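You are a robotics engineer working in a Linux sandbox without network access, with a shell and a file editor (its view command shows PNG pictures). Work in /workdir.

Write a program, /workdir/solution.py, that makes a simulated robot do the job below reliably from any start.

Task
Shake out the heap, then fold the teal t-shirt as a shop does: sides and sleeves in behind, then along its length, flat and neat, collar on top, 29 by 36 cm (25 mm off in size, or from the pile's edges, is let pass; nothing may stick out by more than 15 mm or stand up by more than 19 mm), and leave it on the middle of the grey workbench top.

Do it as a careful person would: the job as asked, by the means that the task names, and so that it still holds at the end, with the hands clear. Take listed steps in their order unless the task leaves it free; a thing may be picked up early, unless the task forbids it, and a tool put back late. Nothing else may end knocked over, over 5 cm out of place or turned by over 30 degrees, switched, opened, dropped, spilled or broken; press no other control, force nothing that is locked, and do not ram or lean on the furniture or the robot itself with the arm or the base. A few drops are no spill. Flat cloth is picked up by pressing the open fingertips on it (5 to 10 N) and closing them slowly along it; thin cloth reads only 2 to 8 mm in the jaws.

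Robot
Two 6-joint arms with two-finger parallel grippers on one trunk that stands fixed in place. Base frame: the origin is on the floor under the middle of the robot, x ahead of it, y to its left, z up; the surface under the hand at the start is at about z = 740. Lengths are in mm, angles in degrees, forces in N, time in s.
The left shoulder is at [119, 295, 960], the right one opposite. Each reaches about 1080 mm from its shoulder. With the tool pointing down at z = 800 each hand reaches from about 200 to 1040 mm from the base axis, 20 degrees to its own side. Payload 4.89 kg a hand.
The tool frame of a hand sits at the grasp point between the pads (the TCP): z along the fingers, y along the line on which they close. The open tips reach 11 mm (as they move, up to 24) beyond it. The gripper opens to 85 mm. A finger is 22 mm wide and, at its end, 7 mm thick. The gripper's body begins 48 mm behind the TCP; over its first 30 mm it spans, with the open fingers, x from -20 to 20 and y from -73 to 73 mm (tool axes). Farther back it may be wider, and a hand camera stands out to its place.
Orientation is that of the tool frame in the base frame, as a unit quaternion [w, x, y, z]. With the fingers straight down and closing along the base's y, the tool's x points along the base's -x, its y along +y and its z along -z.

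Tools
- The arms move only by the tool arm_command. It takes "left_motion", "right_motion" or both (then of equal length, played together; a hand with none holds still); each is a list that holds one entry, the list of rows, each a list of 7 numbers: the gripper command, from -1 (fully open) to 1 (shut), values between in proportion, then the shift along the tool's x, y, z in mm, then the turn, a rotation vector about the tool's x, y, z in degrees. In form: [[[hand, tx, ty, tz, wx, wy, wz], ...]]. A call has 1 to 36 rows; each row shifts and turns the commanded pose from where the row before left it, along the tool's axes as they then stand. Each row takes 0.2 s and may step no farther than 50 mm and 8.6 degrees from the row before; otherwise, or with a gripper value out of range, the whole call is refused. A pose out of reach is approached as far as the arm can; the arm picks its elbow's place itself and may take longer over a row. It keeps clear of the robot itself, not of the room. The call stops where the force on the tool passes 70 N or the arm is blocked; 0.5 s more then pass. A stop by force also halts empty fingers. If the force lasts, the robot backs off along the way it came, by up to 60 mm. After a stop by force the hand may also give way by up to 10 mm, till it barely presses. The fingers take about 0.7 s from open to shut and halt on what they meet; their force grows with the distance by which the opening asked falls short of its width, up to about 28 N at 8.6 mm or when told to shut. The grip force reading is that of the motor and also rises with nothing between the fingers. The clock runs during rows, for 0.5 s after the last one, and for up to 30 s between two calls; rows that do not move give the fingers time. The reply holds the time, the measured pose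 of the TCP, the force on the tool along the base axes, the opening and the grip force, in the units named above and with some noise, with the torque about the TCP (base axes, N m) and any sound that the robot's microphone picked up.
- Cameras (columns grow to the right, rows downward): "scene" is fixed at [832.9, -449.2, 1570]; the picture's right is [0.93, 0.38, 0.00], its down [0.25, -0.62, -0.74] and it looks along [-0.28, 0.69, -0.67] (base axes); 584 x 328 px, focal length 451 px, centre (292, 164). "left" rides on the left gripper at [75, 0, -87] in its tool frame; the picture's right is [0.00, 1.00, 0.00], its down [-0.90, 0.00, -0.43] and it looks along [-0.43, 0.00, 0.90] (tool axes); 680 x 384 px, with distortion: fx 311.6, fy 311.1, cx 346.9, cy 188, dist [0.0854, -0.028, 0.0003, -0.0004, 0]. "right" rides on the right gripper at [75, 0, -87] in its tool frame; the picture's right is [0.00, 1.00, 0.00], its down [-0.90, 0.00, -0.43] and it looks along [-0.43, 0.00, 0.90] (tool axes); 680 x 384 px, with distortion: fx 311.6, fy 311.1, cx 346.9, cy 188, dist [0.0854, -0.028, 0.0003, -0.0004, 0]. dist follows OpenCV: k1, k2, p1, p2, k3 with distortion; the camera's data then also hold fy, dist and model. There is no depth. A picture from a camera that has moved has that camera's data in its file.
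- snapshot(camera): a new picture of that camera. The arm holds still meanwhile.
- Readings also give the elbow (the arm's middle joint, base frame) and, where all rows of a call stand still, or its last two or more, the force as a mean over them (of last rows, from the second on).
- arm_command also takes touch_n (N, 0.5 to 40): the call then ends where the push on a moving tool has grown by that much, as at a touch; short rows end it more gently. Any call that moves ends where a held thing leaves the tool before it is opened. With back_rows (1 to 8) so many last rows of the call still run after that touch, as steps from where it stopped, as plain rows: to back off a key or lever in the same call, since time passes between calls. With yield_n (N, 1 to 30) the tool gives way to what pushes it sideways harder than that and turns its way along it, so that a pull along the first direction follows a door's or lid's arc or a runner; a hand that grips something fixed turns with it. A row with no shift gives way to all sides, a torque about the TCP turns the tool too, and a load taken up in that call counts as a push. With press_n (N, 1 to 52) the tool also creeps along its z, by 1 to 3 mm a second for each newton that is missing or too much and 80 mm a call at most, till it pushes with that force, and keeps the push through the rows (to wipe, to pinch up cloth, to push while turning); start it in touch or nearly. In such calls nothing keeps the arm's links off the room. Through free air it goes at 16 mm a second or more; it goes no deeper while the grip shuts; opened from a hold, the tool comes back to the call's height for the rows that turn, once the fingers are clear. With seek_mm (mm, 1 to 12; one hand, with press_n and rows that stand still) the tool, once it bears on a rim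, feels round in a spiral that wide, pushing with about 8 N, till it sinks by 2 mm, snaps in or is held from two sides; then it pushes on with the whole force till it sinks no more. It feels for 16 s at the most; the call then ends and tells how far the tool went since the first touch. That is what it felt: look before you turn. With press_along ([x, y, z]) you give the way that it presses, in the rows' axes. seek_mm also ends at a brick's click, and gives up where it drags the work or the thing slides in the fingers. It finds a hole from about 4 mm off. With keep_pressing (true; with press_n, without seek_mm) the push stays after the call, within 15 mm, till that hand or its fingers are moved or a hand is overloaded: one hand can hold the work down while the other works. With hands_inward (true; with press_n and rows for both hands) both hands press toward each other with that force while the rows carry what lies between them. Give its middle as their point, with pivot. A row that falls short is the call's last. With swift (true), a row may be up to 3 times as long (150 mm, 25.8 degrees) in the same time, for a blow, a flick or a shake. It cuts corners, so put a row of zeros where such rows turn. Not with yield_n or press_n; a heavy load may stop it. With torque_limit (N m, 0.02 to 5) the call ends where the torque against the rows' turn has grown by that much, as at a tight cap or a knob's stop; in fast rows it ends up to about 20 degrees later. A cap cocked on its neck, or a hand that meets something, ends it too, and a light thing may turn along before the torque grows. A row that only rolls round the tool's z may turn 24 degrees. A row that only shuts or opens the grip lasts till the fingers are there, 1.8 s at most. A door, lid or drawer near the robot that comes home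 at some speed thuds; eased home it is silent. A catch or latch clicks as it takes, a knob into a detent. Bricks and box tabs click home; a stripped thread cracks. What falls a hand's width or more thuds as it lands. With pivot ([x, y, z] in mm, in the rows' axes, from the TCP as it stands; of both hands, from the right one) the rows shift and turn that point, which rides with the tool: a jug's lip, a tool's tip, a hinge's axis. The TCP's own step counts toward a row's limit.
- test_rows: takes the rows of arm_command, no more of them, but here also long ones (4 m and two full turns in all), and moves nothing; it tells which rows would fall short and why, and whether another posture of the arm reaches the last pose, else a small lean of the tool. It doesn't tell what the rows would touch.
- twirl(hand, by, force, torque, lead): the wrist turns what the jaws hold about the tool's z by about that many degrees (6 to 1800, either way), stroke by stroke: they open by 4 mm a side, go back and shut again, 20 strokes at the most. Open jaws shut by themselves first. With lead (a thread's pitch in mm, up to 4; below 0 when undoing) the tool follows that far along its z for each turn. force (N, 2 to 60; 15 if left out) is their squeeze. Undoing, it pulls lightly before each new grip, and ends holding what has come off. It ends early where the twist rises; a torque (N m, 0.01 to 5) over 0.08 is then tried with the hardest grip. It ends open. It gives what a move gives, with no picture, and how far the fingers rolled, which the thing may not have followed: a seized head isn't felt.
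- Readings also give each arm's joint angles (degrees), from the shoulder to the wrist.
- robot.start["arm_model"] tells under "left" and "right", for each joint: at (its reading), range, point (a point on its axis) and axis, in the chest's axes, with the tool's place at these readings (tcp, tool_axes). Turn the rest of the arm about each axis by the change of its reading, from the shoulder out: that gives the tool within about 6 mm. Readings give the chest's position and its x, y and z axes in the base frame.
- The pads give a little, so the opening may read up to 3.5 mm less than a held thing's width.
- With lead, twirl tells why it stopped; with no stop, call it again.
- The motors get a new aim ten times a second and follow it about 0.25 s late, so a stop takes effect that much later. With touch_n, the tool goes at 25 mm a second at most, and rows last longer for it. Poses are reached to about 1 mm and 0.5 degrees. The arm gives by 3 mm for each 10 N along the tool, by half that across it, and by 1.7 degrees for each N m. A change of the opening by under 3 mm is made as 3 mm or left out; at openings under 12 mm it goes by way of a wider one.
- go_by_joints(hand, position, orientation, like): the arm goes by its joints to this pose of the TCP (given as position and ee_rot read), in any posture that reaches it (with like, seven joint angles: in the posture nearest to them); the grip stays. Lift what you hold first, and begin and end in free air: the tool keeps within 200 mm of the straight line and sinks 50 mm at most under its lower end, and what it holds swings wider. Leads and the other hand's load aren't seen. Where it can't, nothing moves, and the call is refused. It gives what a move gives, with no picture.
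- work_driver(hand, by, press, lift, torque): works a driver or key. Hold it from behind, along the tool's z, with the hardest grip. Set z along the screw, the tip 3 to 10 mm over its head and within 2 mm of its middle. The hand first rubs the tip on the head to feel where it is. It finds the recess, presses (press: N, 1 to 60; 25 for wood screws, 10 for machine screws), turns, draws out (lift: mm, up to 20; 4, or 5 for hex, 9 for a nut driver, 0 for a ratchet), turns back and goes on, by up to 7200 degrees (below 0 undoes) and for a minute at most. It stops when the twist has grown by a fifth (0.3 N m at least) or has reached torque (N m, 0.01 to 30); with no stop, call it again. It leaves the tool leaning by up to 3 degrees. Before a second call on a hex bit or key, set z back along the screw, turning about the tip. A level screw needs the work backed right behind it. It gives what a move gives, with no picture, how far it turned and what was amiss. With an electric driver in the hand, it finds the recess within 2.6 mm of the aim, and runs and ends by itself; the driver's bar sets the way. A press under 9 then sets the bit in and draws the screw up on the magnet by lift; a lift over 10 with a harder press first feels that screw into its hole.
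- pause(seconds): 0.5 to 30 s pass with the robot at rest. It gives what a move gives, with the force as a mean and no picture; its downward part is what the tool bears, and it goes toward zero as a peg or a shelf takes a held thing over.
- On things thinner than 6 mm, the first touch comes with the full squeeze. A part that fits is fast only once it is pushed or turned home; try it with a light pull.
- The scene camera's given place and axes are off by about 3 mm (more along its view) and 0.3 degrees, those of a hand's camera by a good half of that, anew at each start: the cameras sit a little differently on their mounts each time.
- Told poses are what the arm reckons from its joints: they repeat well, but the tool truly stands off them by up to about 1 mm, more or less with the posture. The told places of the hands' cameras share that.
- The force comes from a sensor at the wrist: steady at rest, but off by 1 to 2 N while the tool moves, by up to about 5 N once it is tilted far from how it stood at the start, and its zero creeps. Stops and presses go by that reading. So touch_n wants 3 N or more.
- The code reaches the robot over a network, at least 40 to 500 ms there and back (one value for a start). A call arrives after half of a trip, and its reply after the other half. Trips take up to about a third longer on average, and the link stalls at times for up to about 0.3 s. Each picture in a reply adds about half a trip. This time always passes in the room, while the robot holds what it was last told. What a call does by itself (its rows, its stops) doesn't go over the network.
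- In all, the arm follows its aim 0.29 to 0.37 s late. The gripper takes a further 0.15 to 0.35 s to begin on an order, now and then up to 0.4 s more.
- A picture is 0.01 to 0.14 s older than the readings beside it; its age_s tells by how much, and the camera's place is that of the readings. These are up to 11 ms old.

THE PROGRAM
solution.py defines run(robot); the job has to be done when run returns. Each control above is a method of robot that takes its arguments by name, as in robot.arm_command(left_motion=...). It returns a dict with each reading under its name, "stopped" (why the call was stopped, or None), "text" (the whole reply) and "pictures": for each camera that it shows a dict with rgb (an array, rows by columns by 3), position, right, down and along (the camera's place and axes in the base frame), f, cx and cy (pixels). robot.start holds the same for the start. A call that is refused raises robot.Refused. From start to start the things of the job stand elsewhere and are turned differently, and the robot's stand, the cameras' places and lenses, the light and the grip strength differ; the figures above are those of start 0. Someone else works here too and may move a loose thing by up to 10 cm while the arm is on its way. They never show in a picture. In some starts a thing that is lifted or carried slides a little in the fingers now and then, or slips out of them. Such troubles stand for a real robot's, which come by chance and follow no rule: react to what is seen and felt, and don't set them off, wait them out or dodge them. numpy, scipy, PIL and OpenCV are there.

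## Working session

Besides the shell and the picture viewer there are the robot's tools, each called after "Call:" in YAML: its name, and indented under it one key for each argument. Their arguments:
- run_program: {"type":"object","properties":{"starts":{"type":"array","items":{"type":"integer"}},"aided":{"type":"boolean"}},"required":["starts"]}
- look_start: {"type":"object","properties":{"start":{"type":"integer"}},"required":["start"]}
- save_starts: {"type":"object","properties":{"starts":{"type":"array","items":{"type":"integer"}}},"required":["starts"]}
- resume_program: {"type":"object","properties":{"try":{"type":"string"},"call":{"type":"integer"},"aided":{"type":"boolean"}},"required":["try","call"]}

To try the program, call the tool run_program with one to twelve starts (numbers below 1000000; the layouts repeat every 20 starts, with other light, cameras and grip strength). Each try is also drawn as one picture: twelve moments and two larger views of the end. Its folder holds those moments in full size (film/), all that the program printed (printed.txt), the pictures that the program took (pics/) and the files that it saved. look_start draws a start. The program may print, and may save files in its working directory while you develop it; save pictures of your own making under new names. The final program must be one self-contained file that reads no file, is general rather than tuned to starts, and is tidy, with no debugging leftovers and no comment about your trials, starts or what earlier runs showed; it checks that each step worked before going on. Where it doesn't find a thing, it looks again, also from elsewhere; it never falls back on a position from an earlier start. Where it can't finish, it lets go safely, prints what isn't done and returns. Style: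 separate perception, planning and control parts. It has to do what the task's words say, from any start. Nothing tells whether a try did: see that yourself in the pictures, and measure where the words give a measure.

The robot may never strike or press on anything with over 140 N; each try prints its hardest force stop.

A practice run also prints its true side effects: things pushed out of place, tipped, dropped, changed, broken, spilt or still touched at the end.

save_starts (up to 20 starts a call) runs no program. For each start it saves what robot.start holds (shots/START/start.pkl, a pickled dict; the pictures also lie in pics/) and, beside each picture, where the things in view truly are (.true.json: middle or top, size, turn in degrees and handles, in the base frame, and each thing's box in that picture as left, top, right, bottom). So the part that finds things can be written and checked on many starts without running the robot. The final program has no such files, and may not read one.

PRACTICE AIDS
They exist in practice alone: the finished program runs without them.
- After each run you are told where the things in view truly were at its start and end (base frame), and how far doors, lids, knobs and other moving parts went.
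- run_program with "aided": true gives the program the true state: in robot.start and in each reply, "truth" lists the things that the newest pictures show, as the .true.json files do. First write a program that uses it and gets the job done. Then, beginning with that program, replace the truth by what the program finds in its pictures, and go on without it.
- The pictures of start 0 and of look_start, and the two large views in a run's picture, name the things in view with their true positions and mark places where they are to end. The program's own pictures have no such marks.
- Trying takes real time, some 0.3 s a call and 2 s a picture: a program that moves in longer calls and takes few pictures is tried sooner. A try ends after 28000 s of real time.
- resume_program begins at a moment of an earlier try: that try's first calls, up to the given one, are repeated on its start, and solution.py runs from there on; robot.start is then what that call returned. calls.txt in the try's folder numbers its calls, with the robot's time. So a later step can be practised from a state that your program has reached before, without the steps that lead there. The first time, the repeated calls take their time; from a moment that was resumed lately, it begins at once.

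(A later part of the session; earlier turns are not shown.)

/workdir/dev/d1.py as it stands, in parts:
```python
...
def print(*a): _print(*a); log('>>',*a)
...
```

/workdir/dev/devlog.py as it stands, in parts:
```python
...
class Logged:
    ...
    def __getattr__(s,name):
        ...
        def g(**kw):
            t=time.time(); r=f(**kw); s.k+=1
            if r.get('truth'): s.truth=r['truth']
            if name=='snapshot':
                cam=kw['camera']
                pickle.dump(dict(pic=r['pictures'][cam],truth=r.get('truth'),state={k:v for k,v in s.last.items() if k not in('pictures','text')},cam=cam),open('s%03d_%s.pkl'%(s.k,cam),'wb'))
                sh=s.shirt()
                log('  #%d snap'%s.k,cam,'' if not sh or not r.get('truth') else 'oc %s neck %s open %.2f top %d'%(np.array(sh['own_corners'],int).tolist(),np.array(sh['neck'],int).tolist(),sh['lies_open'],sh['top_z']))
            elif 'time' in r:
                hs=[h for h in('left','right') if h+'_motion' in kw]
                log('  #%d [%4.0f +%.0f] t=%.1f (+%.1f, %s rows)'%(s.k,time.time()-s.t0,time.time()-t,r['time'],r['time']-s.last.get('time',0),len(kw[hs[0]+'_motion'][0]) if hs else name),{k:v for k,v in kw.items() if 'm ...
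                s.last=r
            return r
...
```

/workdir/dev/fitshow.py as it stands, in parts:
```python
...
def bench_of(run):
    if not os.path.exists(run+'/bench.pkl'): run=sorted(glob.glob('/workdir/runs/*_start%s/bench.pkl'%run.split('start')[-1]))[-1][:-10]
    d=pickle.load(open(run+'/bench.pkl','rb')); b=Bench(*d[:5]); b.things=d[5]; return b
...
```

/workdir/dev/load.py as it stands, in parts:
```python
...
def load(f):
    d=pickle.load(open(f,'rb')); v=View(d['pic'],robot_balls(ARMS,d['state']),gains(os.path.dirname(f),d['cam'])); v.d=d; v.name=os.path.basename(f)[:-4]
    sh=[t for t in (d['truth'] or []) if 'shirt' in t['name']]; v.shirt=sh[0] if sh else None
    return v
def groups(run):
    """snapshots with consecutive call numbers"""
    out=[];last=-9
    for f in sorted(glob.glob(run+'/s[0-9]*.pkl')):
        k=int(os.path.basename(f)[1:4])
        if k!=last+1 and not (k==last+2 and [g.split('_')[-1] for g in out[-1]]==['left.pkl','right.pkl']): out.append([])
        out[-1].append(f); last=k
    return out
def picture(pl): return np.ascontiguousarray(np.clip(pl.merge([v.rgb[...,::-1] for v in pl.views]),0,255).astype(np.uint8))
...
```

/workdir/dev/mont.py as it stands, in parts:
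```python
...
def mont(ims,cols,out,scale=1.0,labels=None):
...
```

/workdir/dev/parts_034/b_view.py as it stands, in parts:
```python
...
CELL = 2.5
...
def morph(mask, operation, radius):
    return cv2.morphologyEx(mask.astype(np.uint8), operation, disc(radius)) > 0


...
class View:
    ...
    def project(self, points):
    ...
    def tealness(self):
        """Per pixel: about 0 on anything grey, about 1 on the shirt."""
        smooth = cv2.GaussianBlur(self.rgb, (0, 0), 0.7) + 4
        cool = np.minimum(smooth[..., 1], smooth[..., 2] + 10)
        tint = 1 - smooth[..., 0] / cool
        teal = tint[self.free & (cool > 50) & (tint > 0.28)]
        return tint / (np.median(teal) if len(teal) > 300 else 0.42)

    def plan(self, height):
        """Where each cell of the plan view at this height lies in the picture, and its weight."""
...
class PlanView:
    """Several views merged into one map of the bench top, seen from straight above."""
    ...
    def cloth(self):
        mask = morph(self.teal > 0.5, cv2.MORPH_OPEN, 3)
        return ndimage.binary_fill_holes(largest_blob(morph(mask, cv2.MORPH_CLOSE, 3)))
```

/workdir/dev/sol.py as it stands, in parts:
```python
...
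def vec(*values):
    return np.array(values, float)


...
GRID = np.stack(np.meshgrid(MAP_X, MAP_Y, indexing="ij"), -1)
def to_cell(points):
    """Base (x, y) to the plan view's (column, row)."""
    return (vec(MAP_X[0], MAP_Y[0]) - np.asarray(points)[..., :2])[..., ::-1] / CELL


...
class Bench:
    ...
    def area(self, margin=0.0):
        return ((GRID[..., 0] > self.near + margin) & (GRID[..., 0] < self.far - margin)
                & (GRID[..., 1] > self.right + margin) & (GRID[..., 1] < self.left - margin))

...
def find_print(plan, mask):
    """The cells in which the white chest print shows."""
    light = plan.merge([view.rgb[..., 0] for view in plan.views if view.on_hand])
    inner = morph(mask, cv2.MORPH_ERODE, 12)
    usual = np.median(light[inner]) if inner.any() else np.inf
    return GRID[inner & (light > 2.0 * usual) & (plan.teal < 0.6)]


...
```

View /tmp/p.png

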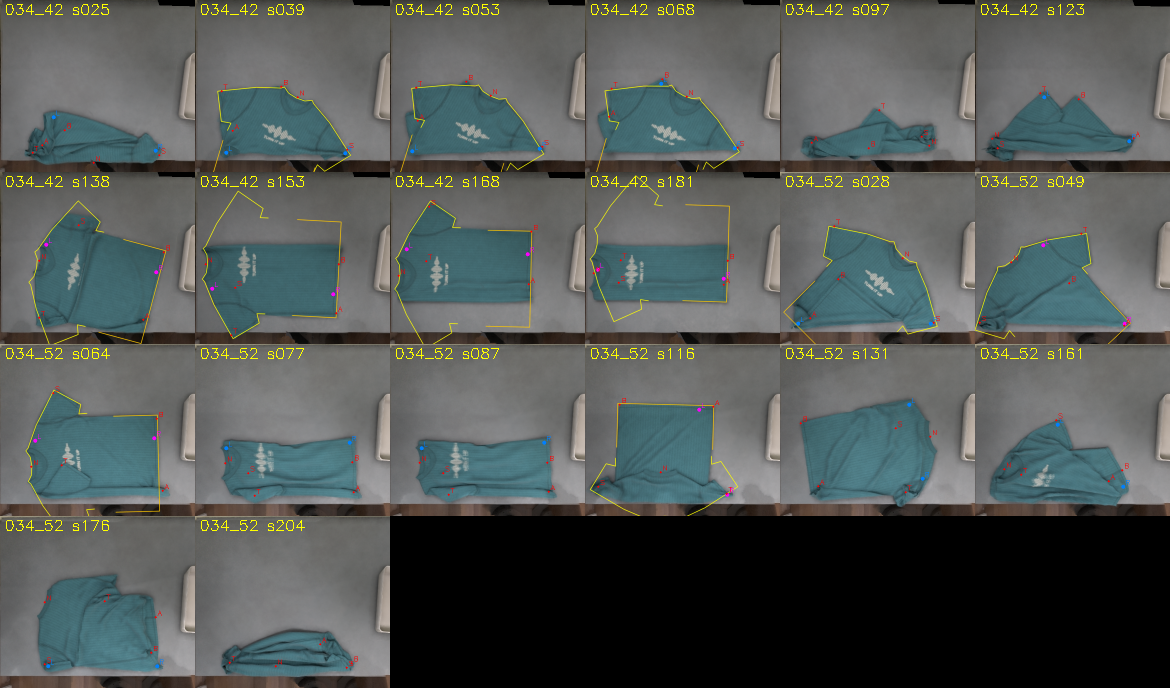

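```bash
cd /workdir/dev; cat parts/e_shirt.py parts/f_strip.py; python fitshow.py /tmp/p.png 2 2.2 '034_start52:3,4' >/dev/null; for r in ../runs/029_* ../runs/034_*; do echo -n "$(basename $r): "; grep -h '^>> [A-Z]\|LOOK' $r/log.txt | awk '/LOOK/{p=$11} /^>> Folding the second/{printf "S%s ",p} /^>> Folding along/{printf "L%s ",p} END{print "end",p}'; done
```

```text
# =============================================================================
# Perception: the shirt's outline
# =============================================================================
# The shirt's own frame has u across it from the middle and v up from the hem.

HALF_WIDTH, LENGTH, SHIRT_AREA = 240.0, 680.0, 350000.0
HEM_CORNER, ARMPIT, CUFF_LOW, CUFF_TIP = vec(HALF_WIDTH, 0), vec(HALF_WIDTH, 401), vec(287, 388), vec(369, 516)
NECK_SIDE, COLLAR_TIP, NAPE = vec(90, 668), vec(77, LENGTH), vec(0, 656)
SEAMS = {"hem": (vec(0, 0), HEM_CORNER), "side": (HEM_CORNER, ARMPIT), "cuff": (ARMPIT, CUFF_LOW, CUFF_TIP),
         "shoulder": (CUFF_TIP, vec(202, 618), NECK_SIDE), "neck": (NECK_SIDE, COLLAR_TIP, vec(45, 661), NAPE)}
HALF_OUTLINE = np.vstack([corner for corners in SEAMS.values() for corner in corners]).astype(np.float32)


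def shoulder_height(u):
    line = np.array(SEAMS["shoulder"][::-1])
    return float(np.interp(abs(u), line[:, 0], line[:, 1]))


class Pattern:
    """Points along the flat shirt's outline between two heights, with their outward normals, part and side."""

    def __init__(self, low, high, step=8.0):
        rows = [((a + (b - a) * t) * (side, 1), -left_of(unit(b - a)) * (side, 1), (name, side))
                for name, corners in SEAMS.items() for a, b in zip(corners[:-1], corners[1:])
                for t in np.arange(0.5, max(1, round(norm(b - a) / step))) / max(1, round(norm(b - a) / step))
                for side in (-1, 1)]
        points, normals, self.parts = zip(*[row for row in rows if low <= row[0][1] <= high])
        self.points, self.normals, self.low, self.high = np.array(points), np.array(normals), low, high
        self.tree = spatial.cKDTree(np.hstack([self.points, 22 * self.normals]))


WHOLE, TOP, BOTTOM = Pattern(-np.inf, np.inf), Pattern(360, np.inf), Pattern(-np.inf, 220)


class Outline:
    """Evenly spaced points along a blob's edge, with their outward normals."""

    def __init__(self, mask, step=8.0):
        contour = max(cv2.findContours(mask.astype(np.uint8), cv2.RETR_EXTERNAL, cv2.CHAIN_APPROX_NONE)[0], key=len)
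        points = ndimage.gaussian_filter1d(to_base(contour[:, 0]), 1.5, axis=0, mode="wrap")
        run = np.concatenate([[0], np.cumsum(np.linalg.norm(np.diff(points, axis=0), axis=1))])
        points = np.column_stack([np.interp(np.arange(0, run[-1], step), run, points[:, k]) for k in (0, 1)])
        tangents = np.roll(points, -1, 0) - np.roll(points, 1, 0)
        normals = tangents[:, ::-1] * (1, -1) / np.maximum(np.linalg.norm(tangents, axis=1, keepdims=True), 1e-6)
        self.normals = normals * np.sign(np.sum(normals * (points - points.mean(0))))
        self.points = points + self.normals * CELL / 2

    def keep(self, chosen):
        self.points, self.normals = self.points[chosen], self.normals[chosen]


class Placement:
    """A pattern laid over the plan view: the middle of its hem, and the bearing from there to the collar."""

    def __init__(self, origin, angle, pattern=WHOLE):
        self.origin, self.angle, self.pattern = np.array(origin, float), angle, pattern
        self.up = heading(angle)
        self.axes = np.array([-left_of(self.up), self.up])

    def at(self, u, v):
        return self.origin + vec(u, v) @ self.axes

    def own(self, points):
        return (np.asarray(points) - self.origin) @ self.axes.T

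    def misfit(self, outline):
        """For each outline point: how far it is off the pattern, how far outwards, and the pattern's normal there."""
        own = self.own(outline.points)
        distance, index = self.pattern.tree.query(np.hstack([own, 22 * outline.normals @ self.axes.T]))
        normals = self.pattern.normals[index]
        return distance, np.sum((own - self.pattern.points[index]) * normals, 1), normals @ self.axes

    def refined(self, outline, widths=(25, 18, 12, 9, 9)):
        placement = self
        for width in widths:
            distance, off, normal = placement.misfit(outline)
            weight = np.exp(-(distance / width) ** 2 / 4)
            pivot = np.average(outline.points, axis=0, weights=weight + 1e-9)
            lever = outline.points - pivot
            slopes = np.column_stack([normal, (lever[:, 0] * normal[:, 1] - lever[:, 1] * normal[:, 0]) / 300])
            slopes = slopes * weight[:, None]
            step = np.linalg.solve(slopes.T @ slopes + 0.3 * np.eye(3), slopes.T @ (off * weight))
            shift = step[:2] + left_of(placement.origin - pivot) * step[2] / 300
            placement = Placement(placement.origin + shift, placement.angle + np.degrees(step[2] / 300), self.pattern)
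        return placement

    def score(self, outline):
        """The length of outline that lies on the pattern, less what sticks out of it."""
        depth = np.array([cv2.pointPolygonTest(HALF_OUTLINE, (abs(u) + 1e-3, v), True)
                          for u, v in self.own(outline.points).tolist() if self.pattern.low < v < self.pattern.high])
        on = np.exp(-(self.misfit(outline)[0] / 11) ** 2 / 2)
        return 8.0 * float(on.sum() - np.clip(-depth / 40 - 0.4, 0, 1.5).sum())

    def matched(self, outline, within=14.0):
        """The share of each part and side of the pattern that the outline follows."""
        tree = spatial.cKDTree(np.hstack([self.own(outline.points), 12 * outline.normals @ self.axes.T]))
        near = tree.query(np.hstack([self.pattern.points, 12 * self.pattern.normals]))[0] < within
        return {part: float(np.mean(near[[p == part for p in self.pattern.parts]])) for part in set(self.pattern.parts)}

    def end(self, outline, pattern, shifts):
        """The best placement of one end of the shirt alone; pleats may have drawn it in from this one."""
        tries = [Placement(self.origin + shift * self.up, self.angle, pattern).refined(outline) for shift in shifts]
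        return max(tries, key=lambda placement: placement.score(outline))


def place_pattern(outline):
    """The ways in which the flat shirt can lie under this outline, as (score, placement), best first."""
    guesses, size, step, middle = [], 240, 10.0, outline.points.mean(0)
    for angle in range(0, 360, 5):
        axes = Placement((0, 0), angle).axes
        i, j = np.nonzero(outline.normals @ (WHOLE.normals @ axes).T > 0.96)
        cells = np.clip((outline.points[i] - WHOLE.points[j] @ axes - middle) / step + size / 2, 0, size - 1)
        votes = np.zeros((size, size), np.float32)
        np.add.at(votes, tuple(cells.astype(int).T), 1)
        votes = cv2.GaussianBlur(votes, (0, 0), 1.0)
        for _ in range(2):
            peak = np.unravel_index(np.argmax(votes), votes.shape)
            guesses.append((float(votes[peak]), (vec(*peak) + 0.5 - size / 2) * step + middle, angle))
            cv2.circle(votes, (int(peak[1]), int(peak[0])), 6, 0, -1)
    placements = [Placement(origin, angle).refined(outline)
                  for _, origin, angle in sorted(guesses, key=lambda guess: -guess[0])[:36]]
    return sorted(((placement.score(outline), placement) for placement in placements), key=lambda entry: -entry[0])


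def find_print(plan, mask):
    """The cells in which the white chest print shows."""
    light = plan.merge([view.rgb[..., 0] for view in plan.views if view.on_hand])
    inner = morph(mask, cv2.MORPH_ERODE, 12)
    usual = np.median(light[inner]) if inner.any() else np.inf
    return GRID[inner & (light > 2.0 * usual) & (plan.teal < 0.6)]


def find_creases(plan, mask):
    """The cells in which a pleat throws a narrow shadow on the cloth, each judged in its best picture from a hand."""
    layers = [(view, *layer) for view, layer in zip(plan.views, plan.layers) if view.on_hand]
    lights = [cv2.remap(np.log(cv2.GaussianBlur(view.rgb[..., 1], (0, 0), 0.7) + 5), pixels, None, cv2.INTER_LINEAR)
              for view, pixels, _ in layers]
    weights = np.array([weight * morph(weight > 0, cv2.MORPH_ERODE, 10) for _, _, weight in layers])
    depth = np.choose(weights.argmax(0), [cv2.morphologyEx(light, cv2.MORPH_BLACKHAT, disc(10)) for light in lights])
    printed = morph((plan.teal < 0.6) & morph(mask, cv2.MORPH_ERODE, 20), cv2.MORPH_DILATE, 12)
    return GRID[(depth > 0.15) & morph(mask, cv2.MORPH_ERODE, 10) & ~printed & (weights.max(0) > 1e-3)]


class Layout:
    """How the shirt lies on the bench, as one look shows it."""

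    def __init__(self, plan, bench):
        self.bench = bench
        self.mask = plan.cloth() & bench.area()
        self.share = self.mask.sum() * CELL ** 2 / SHIRT_AREA
        self.found, self.known, self.score = self.share > 0.03, False, 0.0
        if not self.found:
            return
        self.outline = Outline(self.mask)
        self.outline.keep((sample(bench.area(8), self.outline.points) > 0.5)
                          & (sample(plan.seen, self.outline.points + 8 * self.outline.normals) > 0.9))
        self.print, self.creases = find_print(plan, self.mask), find_creases(plan, self.mask)
        self.print_area = len(self.print) * CELL ** 2
        self.face_up = self.print_area > 200
        found = sorted(((score + self._print_agrees(placement), placement)
                        for score, placement in place_pattern(self.outline)), key=lambda entry: -entry[0])
        self.score, self.whole = found[0]
        self.rival = max([0] + [score for score, other in found if abs(wrap(other.angle - self.whole.angle)) > 30])
        self.known = self.score > 560 and self.score - self.rival > 180
        self.top = self.whole.end(self.outline, TOP, range(0, -121, -30))
        self.bottom = self.whole.end(self.outline, BOTTOM, range(0, 121, 30))
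        self.matched = {**self.top.matched(self.outline), **self.bottom.matched(self.outline)}

    def _print_agrees(self, placement):
        if not self.face_up:
            return 0.0
        u, v = placement.own(self.print).T
        return 300.0 * float(np.mean((np.abs(u) < 120) & (v > 370) & (v < 560)))

    def edge_along(self, start, direction, reach=45.0):
        """How far from the start the cloth ends that way, if it does so within reach."""
        steps = np.arange(-reach, reach, 1.0)
        inside = sample(self.mask, start + steps[:, None] * direction) > 0.5
        return float(steps[inside].max()) + 0.5 if inside[0] and not inside[-1] else None

    def side_edge(self, side, about, heights=range(30, 620, 45)):
        """The cloth's edge on one side, near this distance from the middle, as rows of (v, distance)."""
        offs = [(v, self.edge_along(self.whole.at(side * about, v), side * self.whole.axes[0], 60)) for v in heights]
        return np.array([(v, about + off) for v, off in offs if off is not None]).reshape(-1, 2)

    def side_is_flat(self, side):
        """Whether the body lies flat and square on this side, from the hem to the shoulder."""
        pleated = norm(self.top.at(side * 150, 330) - self.bottom.at(side * 150, 330)) > 35
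        return bool(not pleated and self.matched["side", side] > 0.6 and self.matched["hem", side] > 0.7
                    and self.matched["shoulder", side] > 0.35)


class Oblong:
    """The folded shirt measured as an oblong whose length runs near a given bearing."""

    def __init__(self, mask, angle):
        u, v = np.arange(-330, 331, 2.0), np.arange(-480, 481, 2.0)
        grid = np.stack(np.meshgrid(u, v), -1)
        self.place = Placement(GRID[mask].mean(0), angle)
        for _ in range(3):
            inside = sample(mask, self.place.origin + grid @ self.place.axes) > 0.5
            rows = np.flatnonzero(inside.sum(1) > 0.6 * inside.sum(1).max())[8:-8]
            low = u[inside[rows].argmax(1)] - 1
            high = u[len(u) - 1 - inside[rows, ::-1].argmax(1)] + 1
            slope, middle = theilslopes((low + high)[::4] / 2, v[rows][::4])[:2]
            measured, self.place = self.place, Placement(self.place.at(middle, 0),
                                                         self.place.angle - np.degrees(np.arctan(slope)))
        self.place, self.heights, self.sides = measured, v[rows], np.array([low, high])
        columns = np.flatnonzero(np.abs(u) < 110)
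        self.bottom = float(np.median(v[inside[:, columns].argmax(0)])) - 1
        self.top = float(np.percentile(v[len(v) - 1 - inside[::-1, columns].argmax(0)], 93)) + 1
        self.width, self.length = float(np.median(high - low)), self.top - self.bottom
        self.span = float(np.percentile(high, 95) - np.percentile(low, 5))
        own = self.place.own(GRID[mask])
        self.sticks_out = float(max(np.abs(own[:, 0]).max() - self.width / 2, self.bottom - own[:, 1].min(),
                                    own[:, 1].max() - self.top))
        self.middle = self.place.at(0, (self.top + self.bottom) / 2)

    def side_at(self, side, v):
        return float(np.median(self.sides[int(side > 0), np.abs(self.heights - v) < 40]))
029_start24: S4812 L4462 end 3500
029_start31: S5438 L5300 end 4781
029_start34: S4844 L4625 end 3631
029_start36: S4431 L4094 end 3619
029_start37: S4531 L5175 end 4806
029_start40: S5181 L5550 end 4275
034_start41: S5475 L4662 end 4906
034_start42: S5500 end 5200
034_start43: S5475 L5500 end 4862
034_start45: S5044 L4500 end 4350
034_start46: S5519 L5000 end 3800
034_start47: S5256 L5431 end 4900
034_start48: S4750 L4600 end 3456
034_start49: S5500 L4675 end 4038
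034_start50: S5206 L5112 end 2844
034_start52: S3400 end 0
034_start53: S5062 L4831 end 3738
034_start55: S5006 L4962 end 4225
```

View /tmp/p.png

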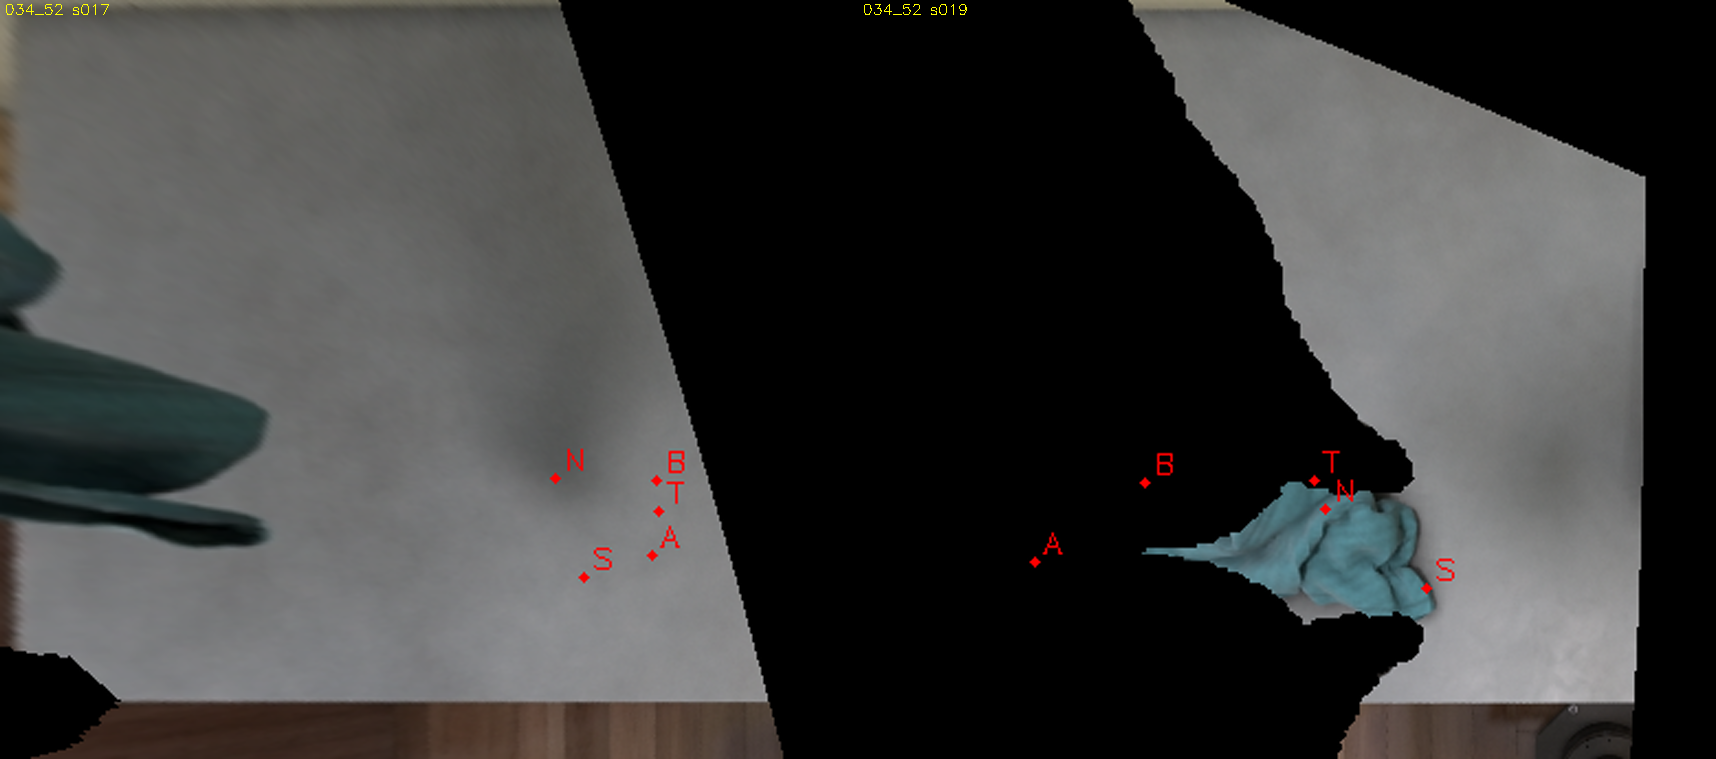

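```bash
cd /workdir/dev; cat parts/b_view.py | sed -n 60,149p; cat load.py; cat > t30.py <<'E'
from fitshow import *
run='/workdir/runs/034_start52'; G=[x for x in groups(run) if len(x)>=3]; ims=[];lab=[]
for g in (3,4):
    vs=[load(f) for f in G[g]]
    for v in vs[:4]:
        c=vec(590,560); ax=np.linspace(220,-220,440); P=np.dstack([np.stack(np.meshgrid(c[0]+ax,c[1]+ax,indexing='ij'),-1),np.full((440,440),750)])
        ims.append(np.clip(cv2.remap(v.rgb,v.project(P),None,cv2.INTER_CUBIC)[...,::-1]*1.3,0,255).astype(np.uint8)); lab.append(v.name)
mont(ims,4,'/tmp/p.png',1.0,lab)
E
python t30.py
```

```text
        u = x * gain + 2 * p1 * x * y + p2 * (r2 + 2 * x * x)
        v = y * gain + 2 * p2 * x * y + p1 * (r2 + 2 * y * y)
        pixels = np.stack([u, v], -1) * self.focal + self.centre
        return np.where(((d[..., 2] > 1) & (r2 < 2.0))[..., None], pixels, -99).astype(np.float32)

    def rays(self, pixels):
        flat = ((np.asarray(pixels, float) - self.centre) / self.focal).reshape(-1, 1, 2)
        flat = cv2.undistortPoints(flat, np.eye(3), self.dist)[:, 0]
        rays = np.column_stack([flat, np.ones(len(flat))]) @ self.axes
        return rays / np.linalg.norm(rays, axis=1, keepdims=True)

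    def _free_pixels(self, balls):
        height, width = self.rgb.shape[:2]
        pixels = np.stack(np.meshgrid(np.arange(1.5, width, 4), np.arange(1.5, height, 4)), -1)
        towards = balls[:, :3] - self.eye
        distance = np.linalg.norm(towards, axis=1)
        apart = distance > balls[:, 3] + 15
        cosine = self.rays(pixels) @ (towards / distance[:, None])[apart].T
        hidden = (cosine > np.sqrt(1 - (balls[apart, 3] / distance[apart]) ** 2)).any(1)
        free = (~hidden).reshape(pixels.shape[:2]).astype(np.float32)
        return cv2.resize(free, (width, height)) > 0.9

    def grey_gains(self, centre, height):
        """The colour gains that make the bench top round this place look grey."""
        spots = GRID[::4, ::4][np.linalg.norm(GRID[::4, ::4] - centre, axis=-1) < 400]
        pixels = np.round(self.project(np.column_stack([spots, np.full(len(spots), height)]))).astype(int)
        pixels = pixels[((pixels >= 0) & (pixels < self.free.shape[::-1])).all(1)]
        pixels = pixels[self.free[pixels[:, 1], pixels[:, 0]]]
        colours = self.rgb[pixels[:, 1], pixels[:, 0]] + 1 if len(pixels) > 100 else self.rgb[self.free] + 1
        return np.median(colours[:, 1:2] / colours, axis=0)

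    def tealness(self):
        """Per pixel: about 0 on anything grey, about 1 on the shirt."""
        smooth = cv2.GaussianBlur(self.rgb, (0, 0), 0.7) + 4
        cool = np.minimum(smooth[..., 1], smooth[..., 2] + 10)
        tint = 1 - smooth[..., 0] / cool
        teal = tint[self.free & (cool > 50) & (tint > 0.28)]
        return tint / (np.median(teal) if len(teal) > 300 else 0.42)

    def plan(self, height):
        """Where each cell of the plan view at this height lies in the picture, and its weight."""
        points = np.dstack([GRID, np.full(GRID.shape[:2], height)]).astype(np.float32)
        pixels = self.project(points)
        border = cv2.distanceTransform(np.pad(self.free[1:-1, 1:-1], 1).astype(np.uint8), cv2.DIST_L2, 3)
        fade = cv2.remap(np.minimum(border / 12, 1), pixels, None, cv2.INTER_LINEAR)
        distance = np.linalg.norm(points - self.eye.astype(np.float32), axis=-1)
        sharpness = (self.focal[0] / distance) ** 2 * ((self.eye[2] - height) / distance) ** 3
        return pixels, (fade * sharpness * (1.0 if self.on_hand else 0.1)).astype(np.float32)


def robot_balls(arms, readings):
    """Spheres (x, y, z, radius) that together cover both arms and grippers."""
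    balls = []
    for hand, arm in arms.items():
        chain = arm.skeleton(readings[hand + "_joint angles"])
        for a, b, radius in zip(chain[:-2], chain[1:-1], (85, 75, 80, 62, 65, 65)):
            balls += [[*(a + (b - a) * t), radius] for t in np.linspace(0, 1, int(norm(b - a) / 40) + 2)]
        w, x, y, z = readings[hand + "_ee_rot"]
        axes, jaw = Rotation.from_quat([x, y, z, w]).as_matrix(), readings[hand + "_width"] / 2
        tip = tip_depth(2 * jaw)
        parts = [(0, 0, -190, 50), (0, 0, -150, 50), (0, 0, -110, 48), (75, 0, -95, 38), (40, 0, -120, 30)]
        for side in (-1, 1):
            parts += [(x, side * (jaw + 4), tip - back, 7.5) for x in (-7, 7) for back in (4, 12, 20, 28, 36)]
            parts += [(0, side * (jaw + out), tip - back, radius) for out, back, radius in
                      ((8, 22, 11), (12, 36, 14), (14, 50, 19), (28, 52, 17), (0, 60, 22), (30, 70, 22))]
        balls += [[*(readings[hand + "_position"] + axes @ part[:3]), part[3]] for part in np.array(parts)]
    return np.array(balls)


class PlanView:
    """Several views merged into one map of the bench top, seen from straight above."""

    def __init__(self, views, height):
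        self.views, self.height = views, height
        self.layers = [view.plan(height) for view in views]
        self.weight = sum(weight for _, weight in self.layers)
        self.seen = self.weight > 1e-4
        self.teal = self.merge([np.clip(view.tealness(), -0.3, 1.3) for view in views])

    def merge(self, images):
        """The weighted mean of these images, one for each of the first views."""
        total, weights = 0, 1e-9
        for image, (pixels, weight) in zip(images, self.layers):
            flat = cv2.remap(np.asarray(image, np.float32), pixels, None, cv2.INTER_LINEAR)
            total, weights = total + flat.T * weight.T, weights + weight.T
        return (total / weights).T

    def cloth(self):
        mask = morph(self.teal > 0.5, cv2.MORPH_OPEN, 3)
        return ndimage.binary_fill_holes(largest_blob(morph(mask, cv2.MORPH_CLOSE, 3)))
import sys,pickle,glob,time,os; sys.path.insert(0,'/workdir/dev')
from sol import *; from mont import mont
_s=pickle.load(open('/workdir/shots/0/start.pkl','rb'))
ARMS={h:Arm(h,_s['arm_model'][h],np.array(_s['chest position'])) for h in HANDS}
GAINS={}
def gains(run,cam):
    k=(run.split('start')[-1],cam)
    if k not in GAINS:
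        f=sorted(glob.glob(run+'/s[0-9]*%s.pkl'%cam))[0]; d=pickle.load(open(f,'rb'))
        GAINS[k]=d['gains'] if d.get('gains') is not None else View(d['pic'],robot_balls(ARMS,d['state'])).grey_gains(vec(700,250),740)
    return GAINS[k]
def load(f):
    d=pickle.load(open(f,'rb')); v=View(d['pic'],robot_balls(ARMS,d['state']),gains(os.path.dirname(f),d['cam'])); v.d=d; v.name=os.path.basename(f)[:-4]
    sh=[t for t in (d['truth'] or []) if 'shirt' in t['name']]; v.shirt=sh[0] if sh else None
    return v
def groups(run):
    """snapshots with consecutive call numbers"""
    out=[];last=-9
    for f in sorted(glob.glob(run+'/s[0-9]*.pkl')):
        k=int(os.path.basename(f)[1:4])
        if k!=last+1 and not (k==last+2 and [g.split('_')[-1] for g in out[-1]]==['left.pkl','right.pkl']): out.append([])
        out[-1].append(f); last=k
    return out
def picture(pl): return np.ascontiguousarray(np.clip(pl.merge([v.rgb[...,::-1] for v in pl.views]),0,255).astype(np.uint8))
def poly(im,pts,col,closed=True): cv2.polylines(im,[np.round(to_cell(np.array(pts))*8).astype(np.int32)],closed,col,1,cv2.LINE_AA,3)
def dot(im,p,col,r=3,txt=None):
    c=tuple(np.round(to_cell(np.array(p,float))).astype(int).tolist()); cv2.circle(im,c,r,col,-1)
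    if txt: cv2.putText(im,txt,(c[0]+4,c[1]-4),0,0.45,col,1)
def truth_marks(im,sh):
    if sh:
        for p,t in zip(sh['own_corners']+[sh['neck']],['A','B','S','T','N']): dot(im,p[:2],(0,0,255),2,t)
```

View /tmp/p.png

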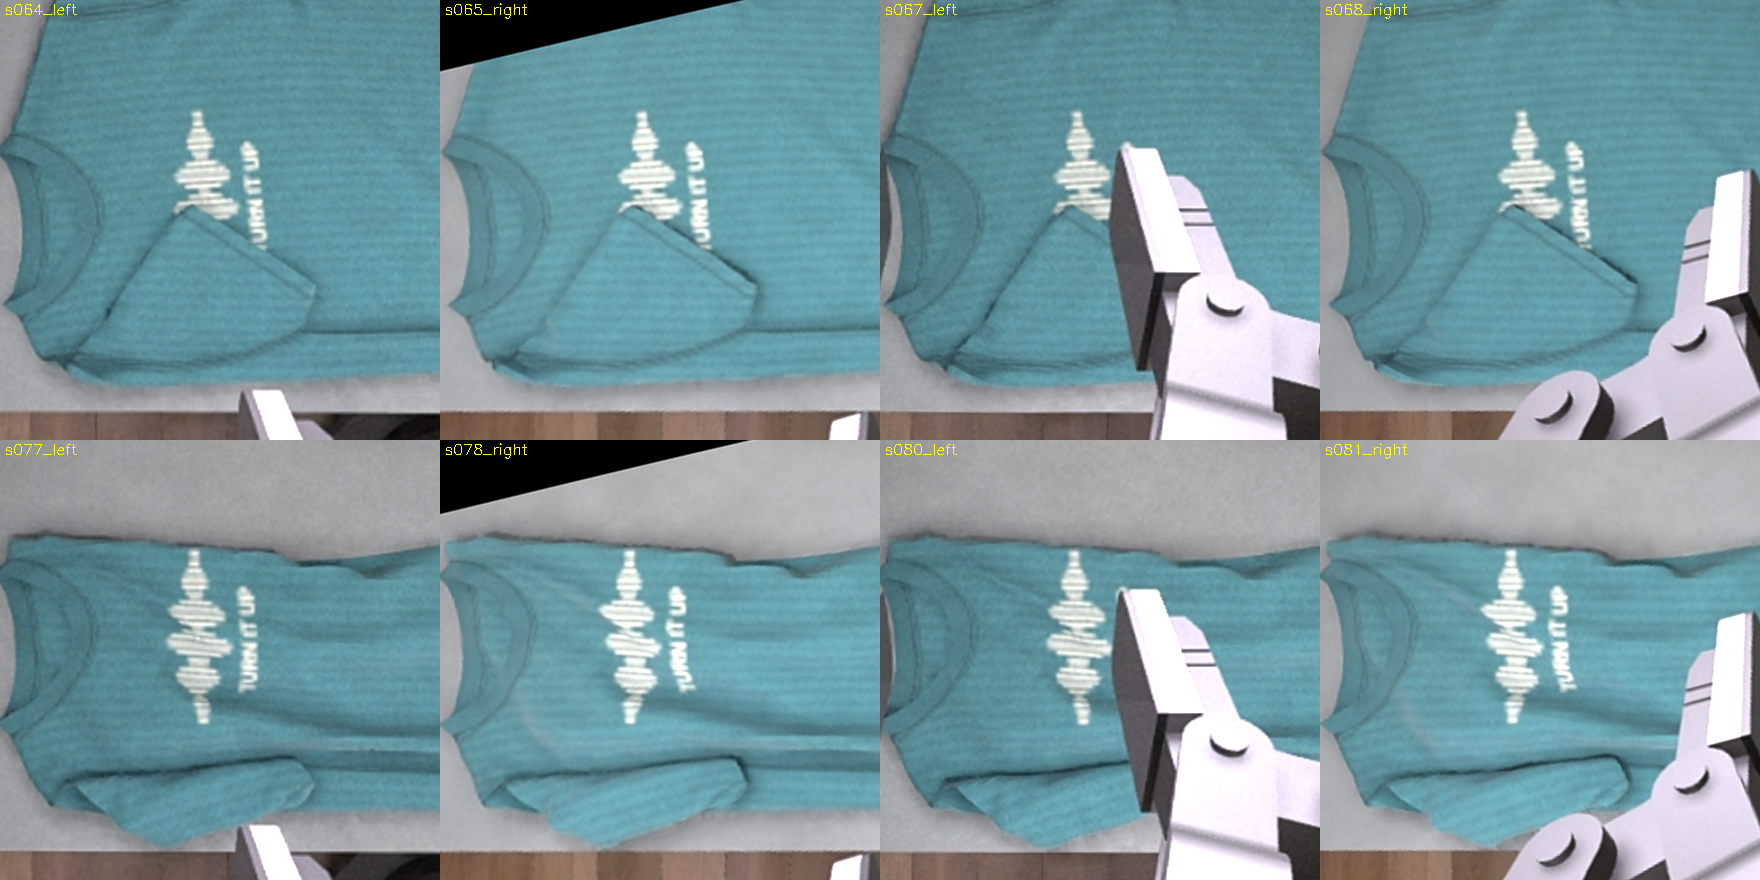

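```bash
cd /workdir/dev; cat > t31.py <<'E'
from fitshow import *
import re
def mosaic(plan,images):
    layers=[(im,*l) for v,im,l in zip(plan.views,images,plan.layers) if v.on_hand]
    w=np.array([wt*morph(wt>0,cv2.MORPH_ERODE,10) for _,_,wt in layers])
    return [cv2.remap(im,px,None,cv2.INTER_LINEAR) for im,px,_ in layers],w
out=[]
for run in sorted(glob.glob('/workdir/runs/034_*')+glob.glob('/workdir/runs/029_*')):
    b=bench_of(run)
    for fs in [x for x in groups(run) if len(x)>=5]:
        vs=[load(f) for f in fs]; sh=[v.shirt for v in vs if v.shirt][-1]; pl=PlanView(vs,745 if sh['lies_open']>0.56 else 750 if sh['lies_open']>0.35 else 754); m=pl.cloth()&b.area()
        old=len(find_print(pl,m))*CELL**2
        reds,w=mosaic(pl,[v.rgb[...,0].astype(np.float32) for v in vs]); teals,_=mosaic(pl,[v.tealness().astype(np.float32) for v in vs])
        out.append(dict(name=run[-11:].replace('start','')+' '+vs[0].name[:4],mask=m,reds=np.array(reds).astype(np.float16),teals=np.array(teals).astype(np.float16),w=w.astype(np.float16),teal=pl.teal.astype(np.float16),old=old,area=b.area(20),im=picture(pl)))
pickle.dump(out,open('/tmp/prints.pkl','wb')); print(len(out))
E
time python t31.py; grep -n "CELL" parts/a_geometry.py parts/b_view.py | head -5; sed -n 1,58p parts/b_view.py
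```

```text
126
parts/b_view.py:7:CELL = 2.5
parts/b_view.py:8:MAP_X, MAP_Y = np.arange(1450, 50, -CELL), np.arange(1150, -750, -CELL)
parts/b_view.py:14:    return (vec(MAP_X[0], MAP_Y[0]) - np.asarray(points)[..., :2])[..., ::-1] / CELL
parts/b_view.py:18:    return vec(MAP_X[0], MAP_Y[0]) - np.asarray(cells, float)[..., ::-1] * CELL
parts/b_view.py:28:    size = 2 * int(round(radius / CELL)) + 1


# =============================================================================
# Perception: pictures and the plan view made from them
# =============================================================================

CELL = 2.5
MAP_X, MAP_Y = np.arange(1450, 50, -CELL), np.arange(1150, -750, -CELL)
GRID = np.stack(np.meshgrid(MAP_X, MAP_Y, indexing="ij"), -1)


def to_cell(points):
    """Base (x, y) to the plan view's (column, row)."""
    return (vec(MAP_X[0], MAP_Y[0]) - np.asarray(points)[..., :2])[..., ::-1] / CELL


def to_base(cells):
    return vec(MAP_X[0], MAP_Y[0]) - np.asarray(cells, float)[..., ::-1] * CELL


def sample(image, points):
    cells = to_cell(np.reshape(points, (-1, 2)))
    values = ndimage.map_coordinates(np.asarray(image, np.float32), cells.T[::-1], order=1)
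    return values.reshape(np.shape(points)[:-1])


def disc(radius):
    size = 2 * int(round(radius / CELL)) + 1
    return cv2.getStructuringElement(cv2.MORPH_ELLIPSE, (size, size))


def morph(mask, operation, radius):
    return cv2.morphologyEx(mask.astype(np.uint8), operation, disc(radius)) > 0


def largest_blob(mask):
    count, labels, stats, _ = cv2.connectedComponentsWithStats(mask.astype(np.uint8))
    return labels == 1 + np.argmax(stats[1:, cv2.CC_STAT_AREA]) if count > 1 else mask > 0


class View:
    """One picture with its camera, and which of its pixels the robot hides."""

    def __init__(self, picture, balls, gains=(1.0, 1.0, 1.0)):
        self.rgb = np.asarray(picture["rgb"], np.float32) * np.float32(gains)
        self.eye = np.array(picture["position"], float)
        self.axes = np.array([picture["right"], picture["down"], picture["along"]], float)
        self.focal = vec(picture["f"], picture.get("fy", picture["f"]))
        self.centre = vec(picture["cx"], picture["cy"])
        self.dist = np.array(picture.get("dist", np.zeros(5)), float)
        self.on_hand = "dist" in picture
        self.free = self._free_pixels(balls)

    def project(self, points):
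        d = (np.asarray(points, np.float32) - self.eye.astype(np.float32)) @ self.axes.T.astype(np.float32)
        x, y = d[..., 0] / np.maximum(d[..., 2], 1), d[..., 1] / np.maximum(d[..., 2], 1)
        k1, k2, p1, p2, k3 = self.dist.tolist()
        r2 = np.minimum(x * x + y * y, 2.0)
real	0m58.852s
user	1m8.027s
sys	0m5.947s
```

```bash
cd /workdir/dev; cat > t32.py <<'E'
from load import *
D=pickle.load(open('/tmp/prints.pkl','rb')); ims=[];lab=[]
for d in D:
    m=d['mask']; reds=d['reds'].astype(np.float32); w=d['w'].astype(np.float32); inner=morph(m,cv2.MORPH_ERODE,12)
    ring=morph(m,cv2.MORPH_DILATE,90)&~morph(m,cv2.MORPH_DILATE,30)&d['area']
    def norm_by(region): return np.choose(w.argmax(0),[r/np.median(r[region&(k>0)]) if (region&(k>0)).sum()>50 else r*0 for r,k in zip(reds,w)])
    rc,rb=norm_by(inner),norm_by(ring); teal=np.choose(w.argmax(0),d['teals'].astype(np.float32))
    pr=inner&(rc>1.6)&(teal<0.55)&(w.max(0)>1e-3)
    a=pr.sum()*CELL**2; P=GRID[pr]
    if a>30:
        c=P-P.mean(0); ax=np.linalg.svd(c,full_matrices=False)[2][0]; t=c@ax; sp=np.percentile(t,99)-np.percentile(t,1)
        print('%s old %4d new %4d span %3d  rc %.2f/%.2f rb %.2f/%.2f'%(d['name'],d['old'],a,sp,np.median(rc[pr]),np.percentile(rc[pr],90),np.median(rb[pr]),np.percentile(rb[pr],90)))
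        if a<4800 or sp<150 or sp>200 or a>7500:
            im=d['im'].copy(); im[pr]=(0,0,255); c=np.round(to_cell(GRID[m].mean(0))).astype(int); ims.append(np.ascontiguousarray(np.pad(im,((170,170),(170,170),(0,0)))[c[1]+20:c[1]+320,c[0]:c[0]+340])); lab.append(d['name'])
    elif d['old']>30: print(d['name'],'old',d['old'],'new',a)
mont(ims,6,'/tmp/p.png',0.9,lab)
E
python t32.py
```

```text
029_24 s041 old 3500 new 5187 span 142  rc 2.17/2.39 rb 1.36/1.50
029_24 s056 old 3900 new 6437 span 169  rc 2.19/2.40 rb 1.36/1.50
029_24 s070 old 4812 new 6768 span 167  rc 2.17/2.33 rb 1.32/1.42
029_24 s082 old 4462 new 6656 span 168  rc 2.12/2.30 rb 1.28/1.40
029_24 s095 old 3500 new 6118 span 164  rc 2.08/2.25 rb 1.12/1.22
029_31 s026 old 4993 new 7293 span 173  rc 2.26/2.54 rb 1.27/1.44
029_31 s055 old 5225 new 6781 span 171  rc 2.20/2.51 rb 1.32/1.52
029_31 s069 old 4668 new 6425 span 164  rc 2.12/2.42 rb 1.22/1.40
029_31 s084 old 5437 new 6681 span 165  rc 2.20/2.49 rb 1.27/1.45
029_31 s097 old 5293 new 6650 span 163  rc 2.20/2.52 rb 1.26/1.44
029_31 s110 old 4793 new 6531 span 162  rc 2.25/2.58 rb 1.18/1.37
029_34 s042 old 4162 new 5706 span 146  rc 2.39/2.65 rb 1.49/1.68
029_34 s057 old 4462 new 6931 span 160  rc 2.31/2.54 rb 1.43/1.61
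029_34 s072 old 4843 new 7306 span 167  rc 2.36/2.57 rb 1.36/1.49
029_34 s085 old 4625 new 7018 span 162  rc 2.25/2.49 rb 1.37/1.51
029_34 s095 old 4243 new 6706 span 159  rc 2.24/2.51 rb 1.33/1.49
029_34 s105 old 4331 new 6931 span 162  rc 2.29/2.57 rb 1.34/1.51
029_34 s146 old 3631 new 5206 span 141  rc 2.28/2.56 rb 1.31/1.47
029_36 s070 old 3218 new 4243 span 128  rc 2.34/2.64 rb 1.18/1.33
029_36 s085 old 4981 new 6575 span 164  rc 2.32/2.64 rb 1.40/1.60
029_36 s099 old 4431 new 6437 span 159  rc 2.34/2.68 rb 1.25/1.43
029_36 s111 old 4093 new 6312 span 159  rc 2.31/2.65 rb 1.28/1.50
029_36 s124 old 3618 new 5700 span 155  rc 2.18/2.48 rb 1.31/1.48
029_37 s029 old 4262 new 6725 span 169  rc 2.25/2.45 rb 1.30/1.41
029_37 s045 old 5250 new 7400 span 173  rc 2.25/2.47 rb 1.38/1.51
029_37 s060 old 5087 new 7187 span 167  rc 2.26/2.46 rb 1.39/1.51
029_37 s074 old 4531 new 6856 span 165  rc 2.15/2.37 rb 1.33/1.45
029_37 s086 old 5187 new 7012 span 161  rc 2.20/2.43 rb 1.24/1.38
029_37 s097 old 4456 new 6662 span 157  rc 2.16/2.43 rb 1.24/1.40
029_37 s132 old 2487 new 3937 span 125  rc 2.22/2.54 rb 1.32/1.51
029_37 s147 old 4806 new 6793 span 165  rc 2.24/2.51 rb 1.31/1.47
029_40 s059 old 4462 new 5481 span 145  rc 2.34/2.62 rb 1.29/1.44
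029_40 s073 old 5193 new 7356 span 172  rc 2.38/2.66 rb 1.39/1.55
029_40 s086 old 5556 new 7187 span 167  rc 2.36/2.67 rb 1.29/1.46
029_40 s099 old 4281 new 6156 span 157  rc 2.22/2.48 rb 1.32/1.47
034_41 s070 old 3425 new 4843 span 145  rc 2.25/2.57 rb 1.29/1.49
034_41 s085 old  218 new  543 span  50  rc 2.21/2.70 rb 1.12/1.33
034_41 s126 old 2781 new 3993 span 119  rc 2.25/2.53 rb 1.23/1.41
034_41 s140 old 4831 new 6662 span 165  rc 2.18/2.51 rb 1.22/1.41
034_41 s155 old 5462 new 7037 span 164  rc 2.31/2.59 rb 1.44/1.61
034_41 s167 old 4656 new 6781 span 162  rc 2.20/2.46 rb 1.34/1.50
034_41 s180 old 4906 new 6987 span 167  rc 2.24/2.52 rb 1.26/1.42
034_42 s039 old 5181 new 6556 span 171  rc 2.34/2.69 rb 1.27/1.46
034_42 s053 old 5325 new 6537 span 172  rc 2.36/2.71 rb 1.28/1.47
034_42 s068 old 5293 new 6406 span 172  rc 2.34/2.67 rb 1.27/1.46
034_42 s138 old 4418 new 5318 span 174  rc 2.36/2.74 rb 1.33/1.56
034_42 s153 old 5325 new 6718 span 163  rc 2.30/2.67 rb 1.24/1.44
034_42 s168 old 5487 new 6668 span 164  rc 2.32/2.74 rb 1.17/1.37
034_42 s181 old 5200 new 6556 span 158  rc 2.29/2.68 rb 1.16/1.36
034_43 s068 old 1868 new 2700 span 102  rc 2.18/2.44 rb 1.27/1.42
034_43 s082 old 5475 new 7156 span 168  rc 2.24/2.45 rb 1.31/1.43
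034_43 s095 old 5500 new 7187 span 166  rc 2.28/2.51 rb 1.21/1.34
034_43 s109 old 4862 new 6731 span 165  rc 2.23/2.43 rb 1.19/1.29
034_45 s027 old 5275 new 6575 span 173  rc 2.30/2.60 rb 1.25/1.42
034_45 s042 old 5143 new 6675 span 165  rc 2.25/2.53 rb 1.31/1.48
034_45 s057 old 5043 new 6631 span 164  rc 2.24/2.54 rb 1.24/1.46
034_45 s070 old 4500 new 6456 span 163  rc 2.18/2.47 rb 1.22/1.38
034_45 s084 old 4350 new 5837 span 159  rc 2.22/2.52 rb 1.21/1.42
034_46 s032 old 5212 new 6756 span 164  rc 2.28/2.67 rb 1.19/1.39
034_46 s046 old 4956 new 6556 span 161  rc 2.26/2.59 rb 1.30/1.49
034_46 s060 old 5325 new 6693 span 163  rc 2.31/2.67 rb 1.27/1.47
034_46 s075 old 5525 new 6793 span 169  rc 2.27/2.63 rb 1.31/1.52
034_46 s088 old 4993 new 6412 span 156  rc 2.25/2.60 rb 1.25/1.44
034_46 s101 old 3793 new 5900 span 155  rc 2.13/2.49 rb 1.11/1.30
034_47 s028 old 3481 new 5237 span 173  rc 2.16/2.49 rb 1.21/1.40
034_47 s043 old 4831 new 6618 span 163  rc 2.33/2.69 rb 1.38/1.60
034_47 s058 old 5256 new 6856 span 167  rc 2.30/2.66 rb 1.33/1.54
034_47 s070 old 5425 new 6856 span 165  rc 2.34/2.69 rb 1.30/1.49
034_47 s084 old 4900 new 6387 span 166  rc 2.19/2.48 rb 1.16/1.35
034_48 s041 old  700 new 2537 span 145  rc 1.93/2.24 rb 1.19/1.38
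034_48 s055 old 4518 new 6693 span 162  rc 2.19/2.42 rb 1.34/1.48
034_48 s070 old 4675 new 6775 span 170  rc 2.19/2.43 rb 1.36/1.51
034_48 s085 old 4750 new 6793 span 165  rc 2.22/2.45 rb 1.33/1.47
034_48 s098 old 4600 new 6712 span 163  rc 2.15/2.38 rb 1.28/1.42
034_48 s112 old 3456 new 6150 span 162  rc 2.09/2.34 rb 1.21/1.37
034_49 s027 old 3631 new 4656 span 126  rc 2.24/2.62 rb 1.27/1.48
034_49 s043 old 4768 new 6556 span 170  rc 2.15/2.51 rb 1.36/1.59
034_49 s058 old 5500 new 6887 span 169  rc 2.32/2.70 rb 1.42/1.65
034_49 s070 old 4675 new 6587 span 160  rc 2.27/2.66 rb 1.32/1.55
034_49 s084 old 4037 new 5787 span 157  rc 2.23/2.54 rb 1.22/1.38
034_50 s028 old 3325 new 5343 span 171  rc 2.11/2.40 rb 1.18/1.35
034_50 s043 old 5018 new 7081 span 170  rc 2.23/2.47 rb 1.33/1.47
034_50 s058 old 4918 new 7181 span 168  rc 2.25/2.50 rb 1.32/1.47
034_50 s073 old 5206 new 7331 span 167  rc 2.33/2.56 rb 1.35/1.48
034_50 s086 old 5112 new 7162 span 162  rc 2.28/2.54 rb 1.33/1.48
034_50 s100 old 2843 new 5300 span 156  rc 2.15/2.55 rb 1.13/1.31
034_52 s028 old 5506 new 6668 span 172  rc 2.29/2.58 rb 1.35/1.53
034_52 s064 old 3393 new 4456 span 137  rc 2.20/2.53 rb 1.34/1.55
034_52 s077 old  525 new 1387 span 101  rc 2.15/2.60 rb 1.25/1.51
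034_52 s087 old  443 new 1337 span  99  rc 2.11/2.49 rb 1.22/1.44
034_52 s161 old 2831 new 4381 span 117  rc 2.27/2.68 rb 1.22/1.44
034_53 s043 old 4162 new 5062 span 148  rc 2.29/2.65 rb 1.32/1.53
034_53 s059 old 5062 new 6918 span 172  rc 2.30/2.69 rb 1.41/1.66
034_53 s072 old 4831 new 6537 span 160  rc 2.27/2.61 rb 1.23/1.46
034_53 s085 old 3737 new 5787 span 159  rc 2.15/2.44 rb 1.19/1.42
034_55 s041 old 1968 new 3418 span 142  rc 2.03/2.28 rb 1.21/1.36
034_55 s056 old 4768 new 7181 span 163  rc 2.31/2.62 rb 1.44/1.63
034_55 s070 old 4937 new 6775 span 170  rc 2.17/2.44 rb 1.31/1.47
034_55 s085 old 5000 new 7100 span 166  rc 2.31/2.57 rb 1.36/1.52
034_55 s097 old 4968 new 6875 span 164  rc 2.23/2.47 rb 1.40/1.55
034_55 s110 old 4231 new 5968 span 154  rc 2.18/2.46 rb 1.34/1.51
```

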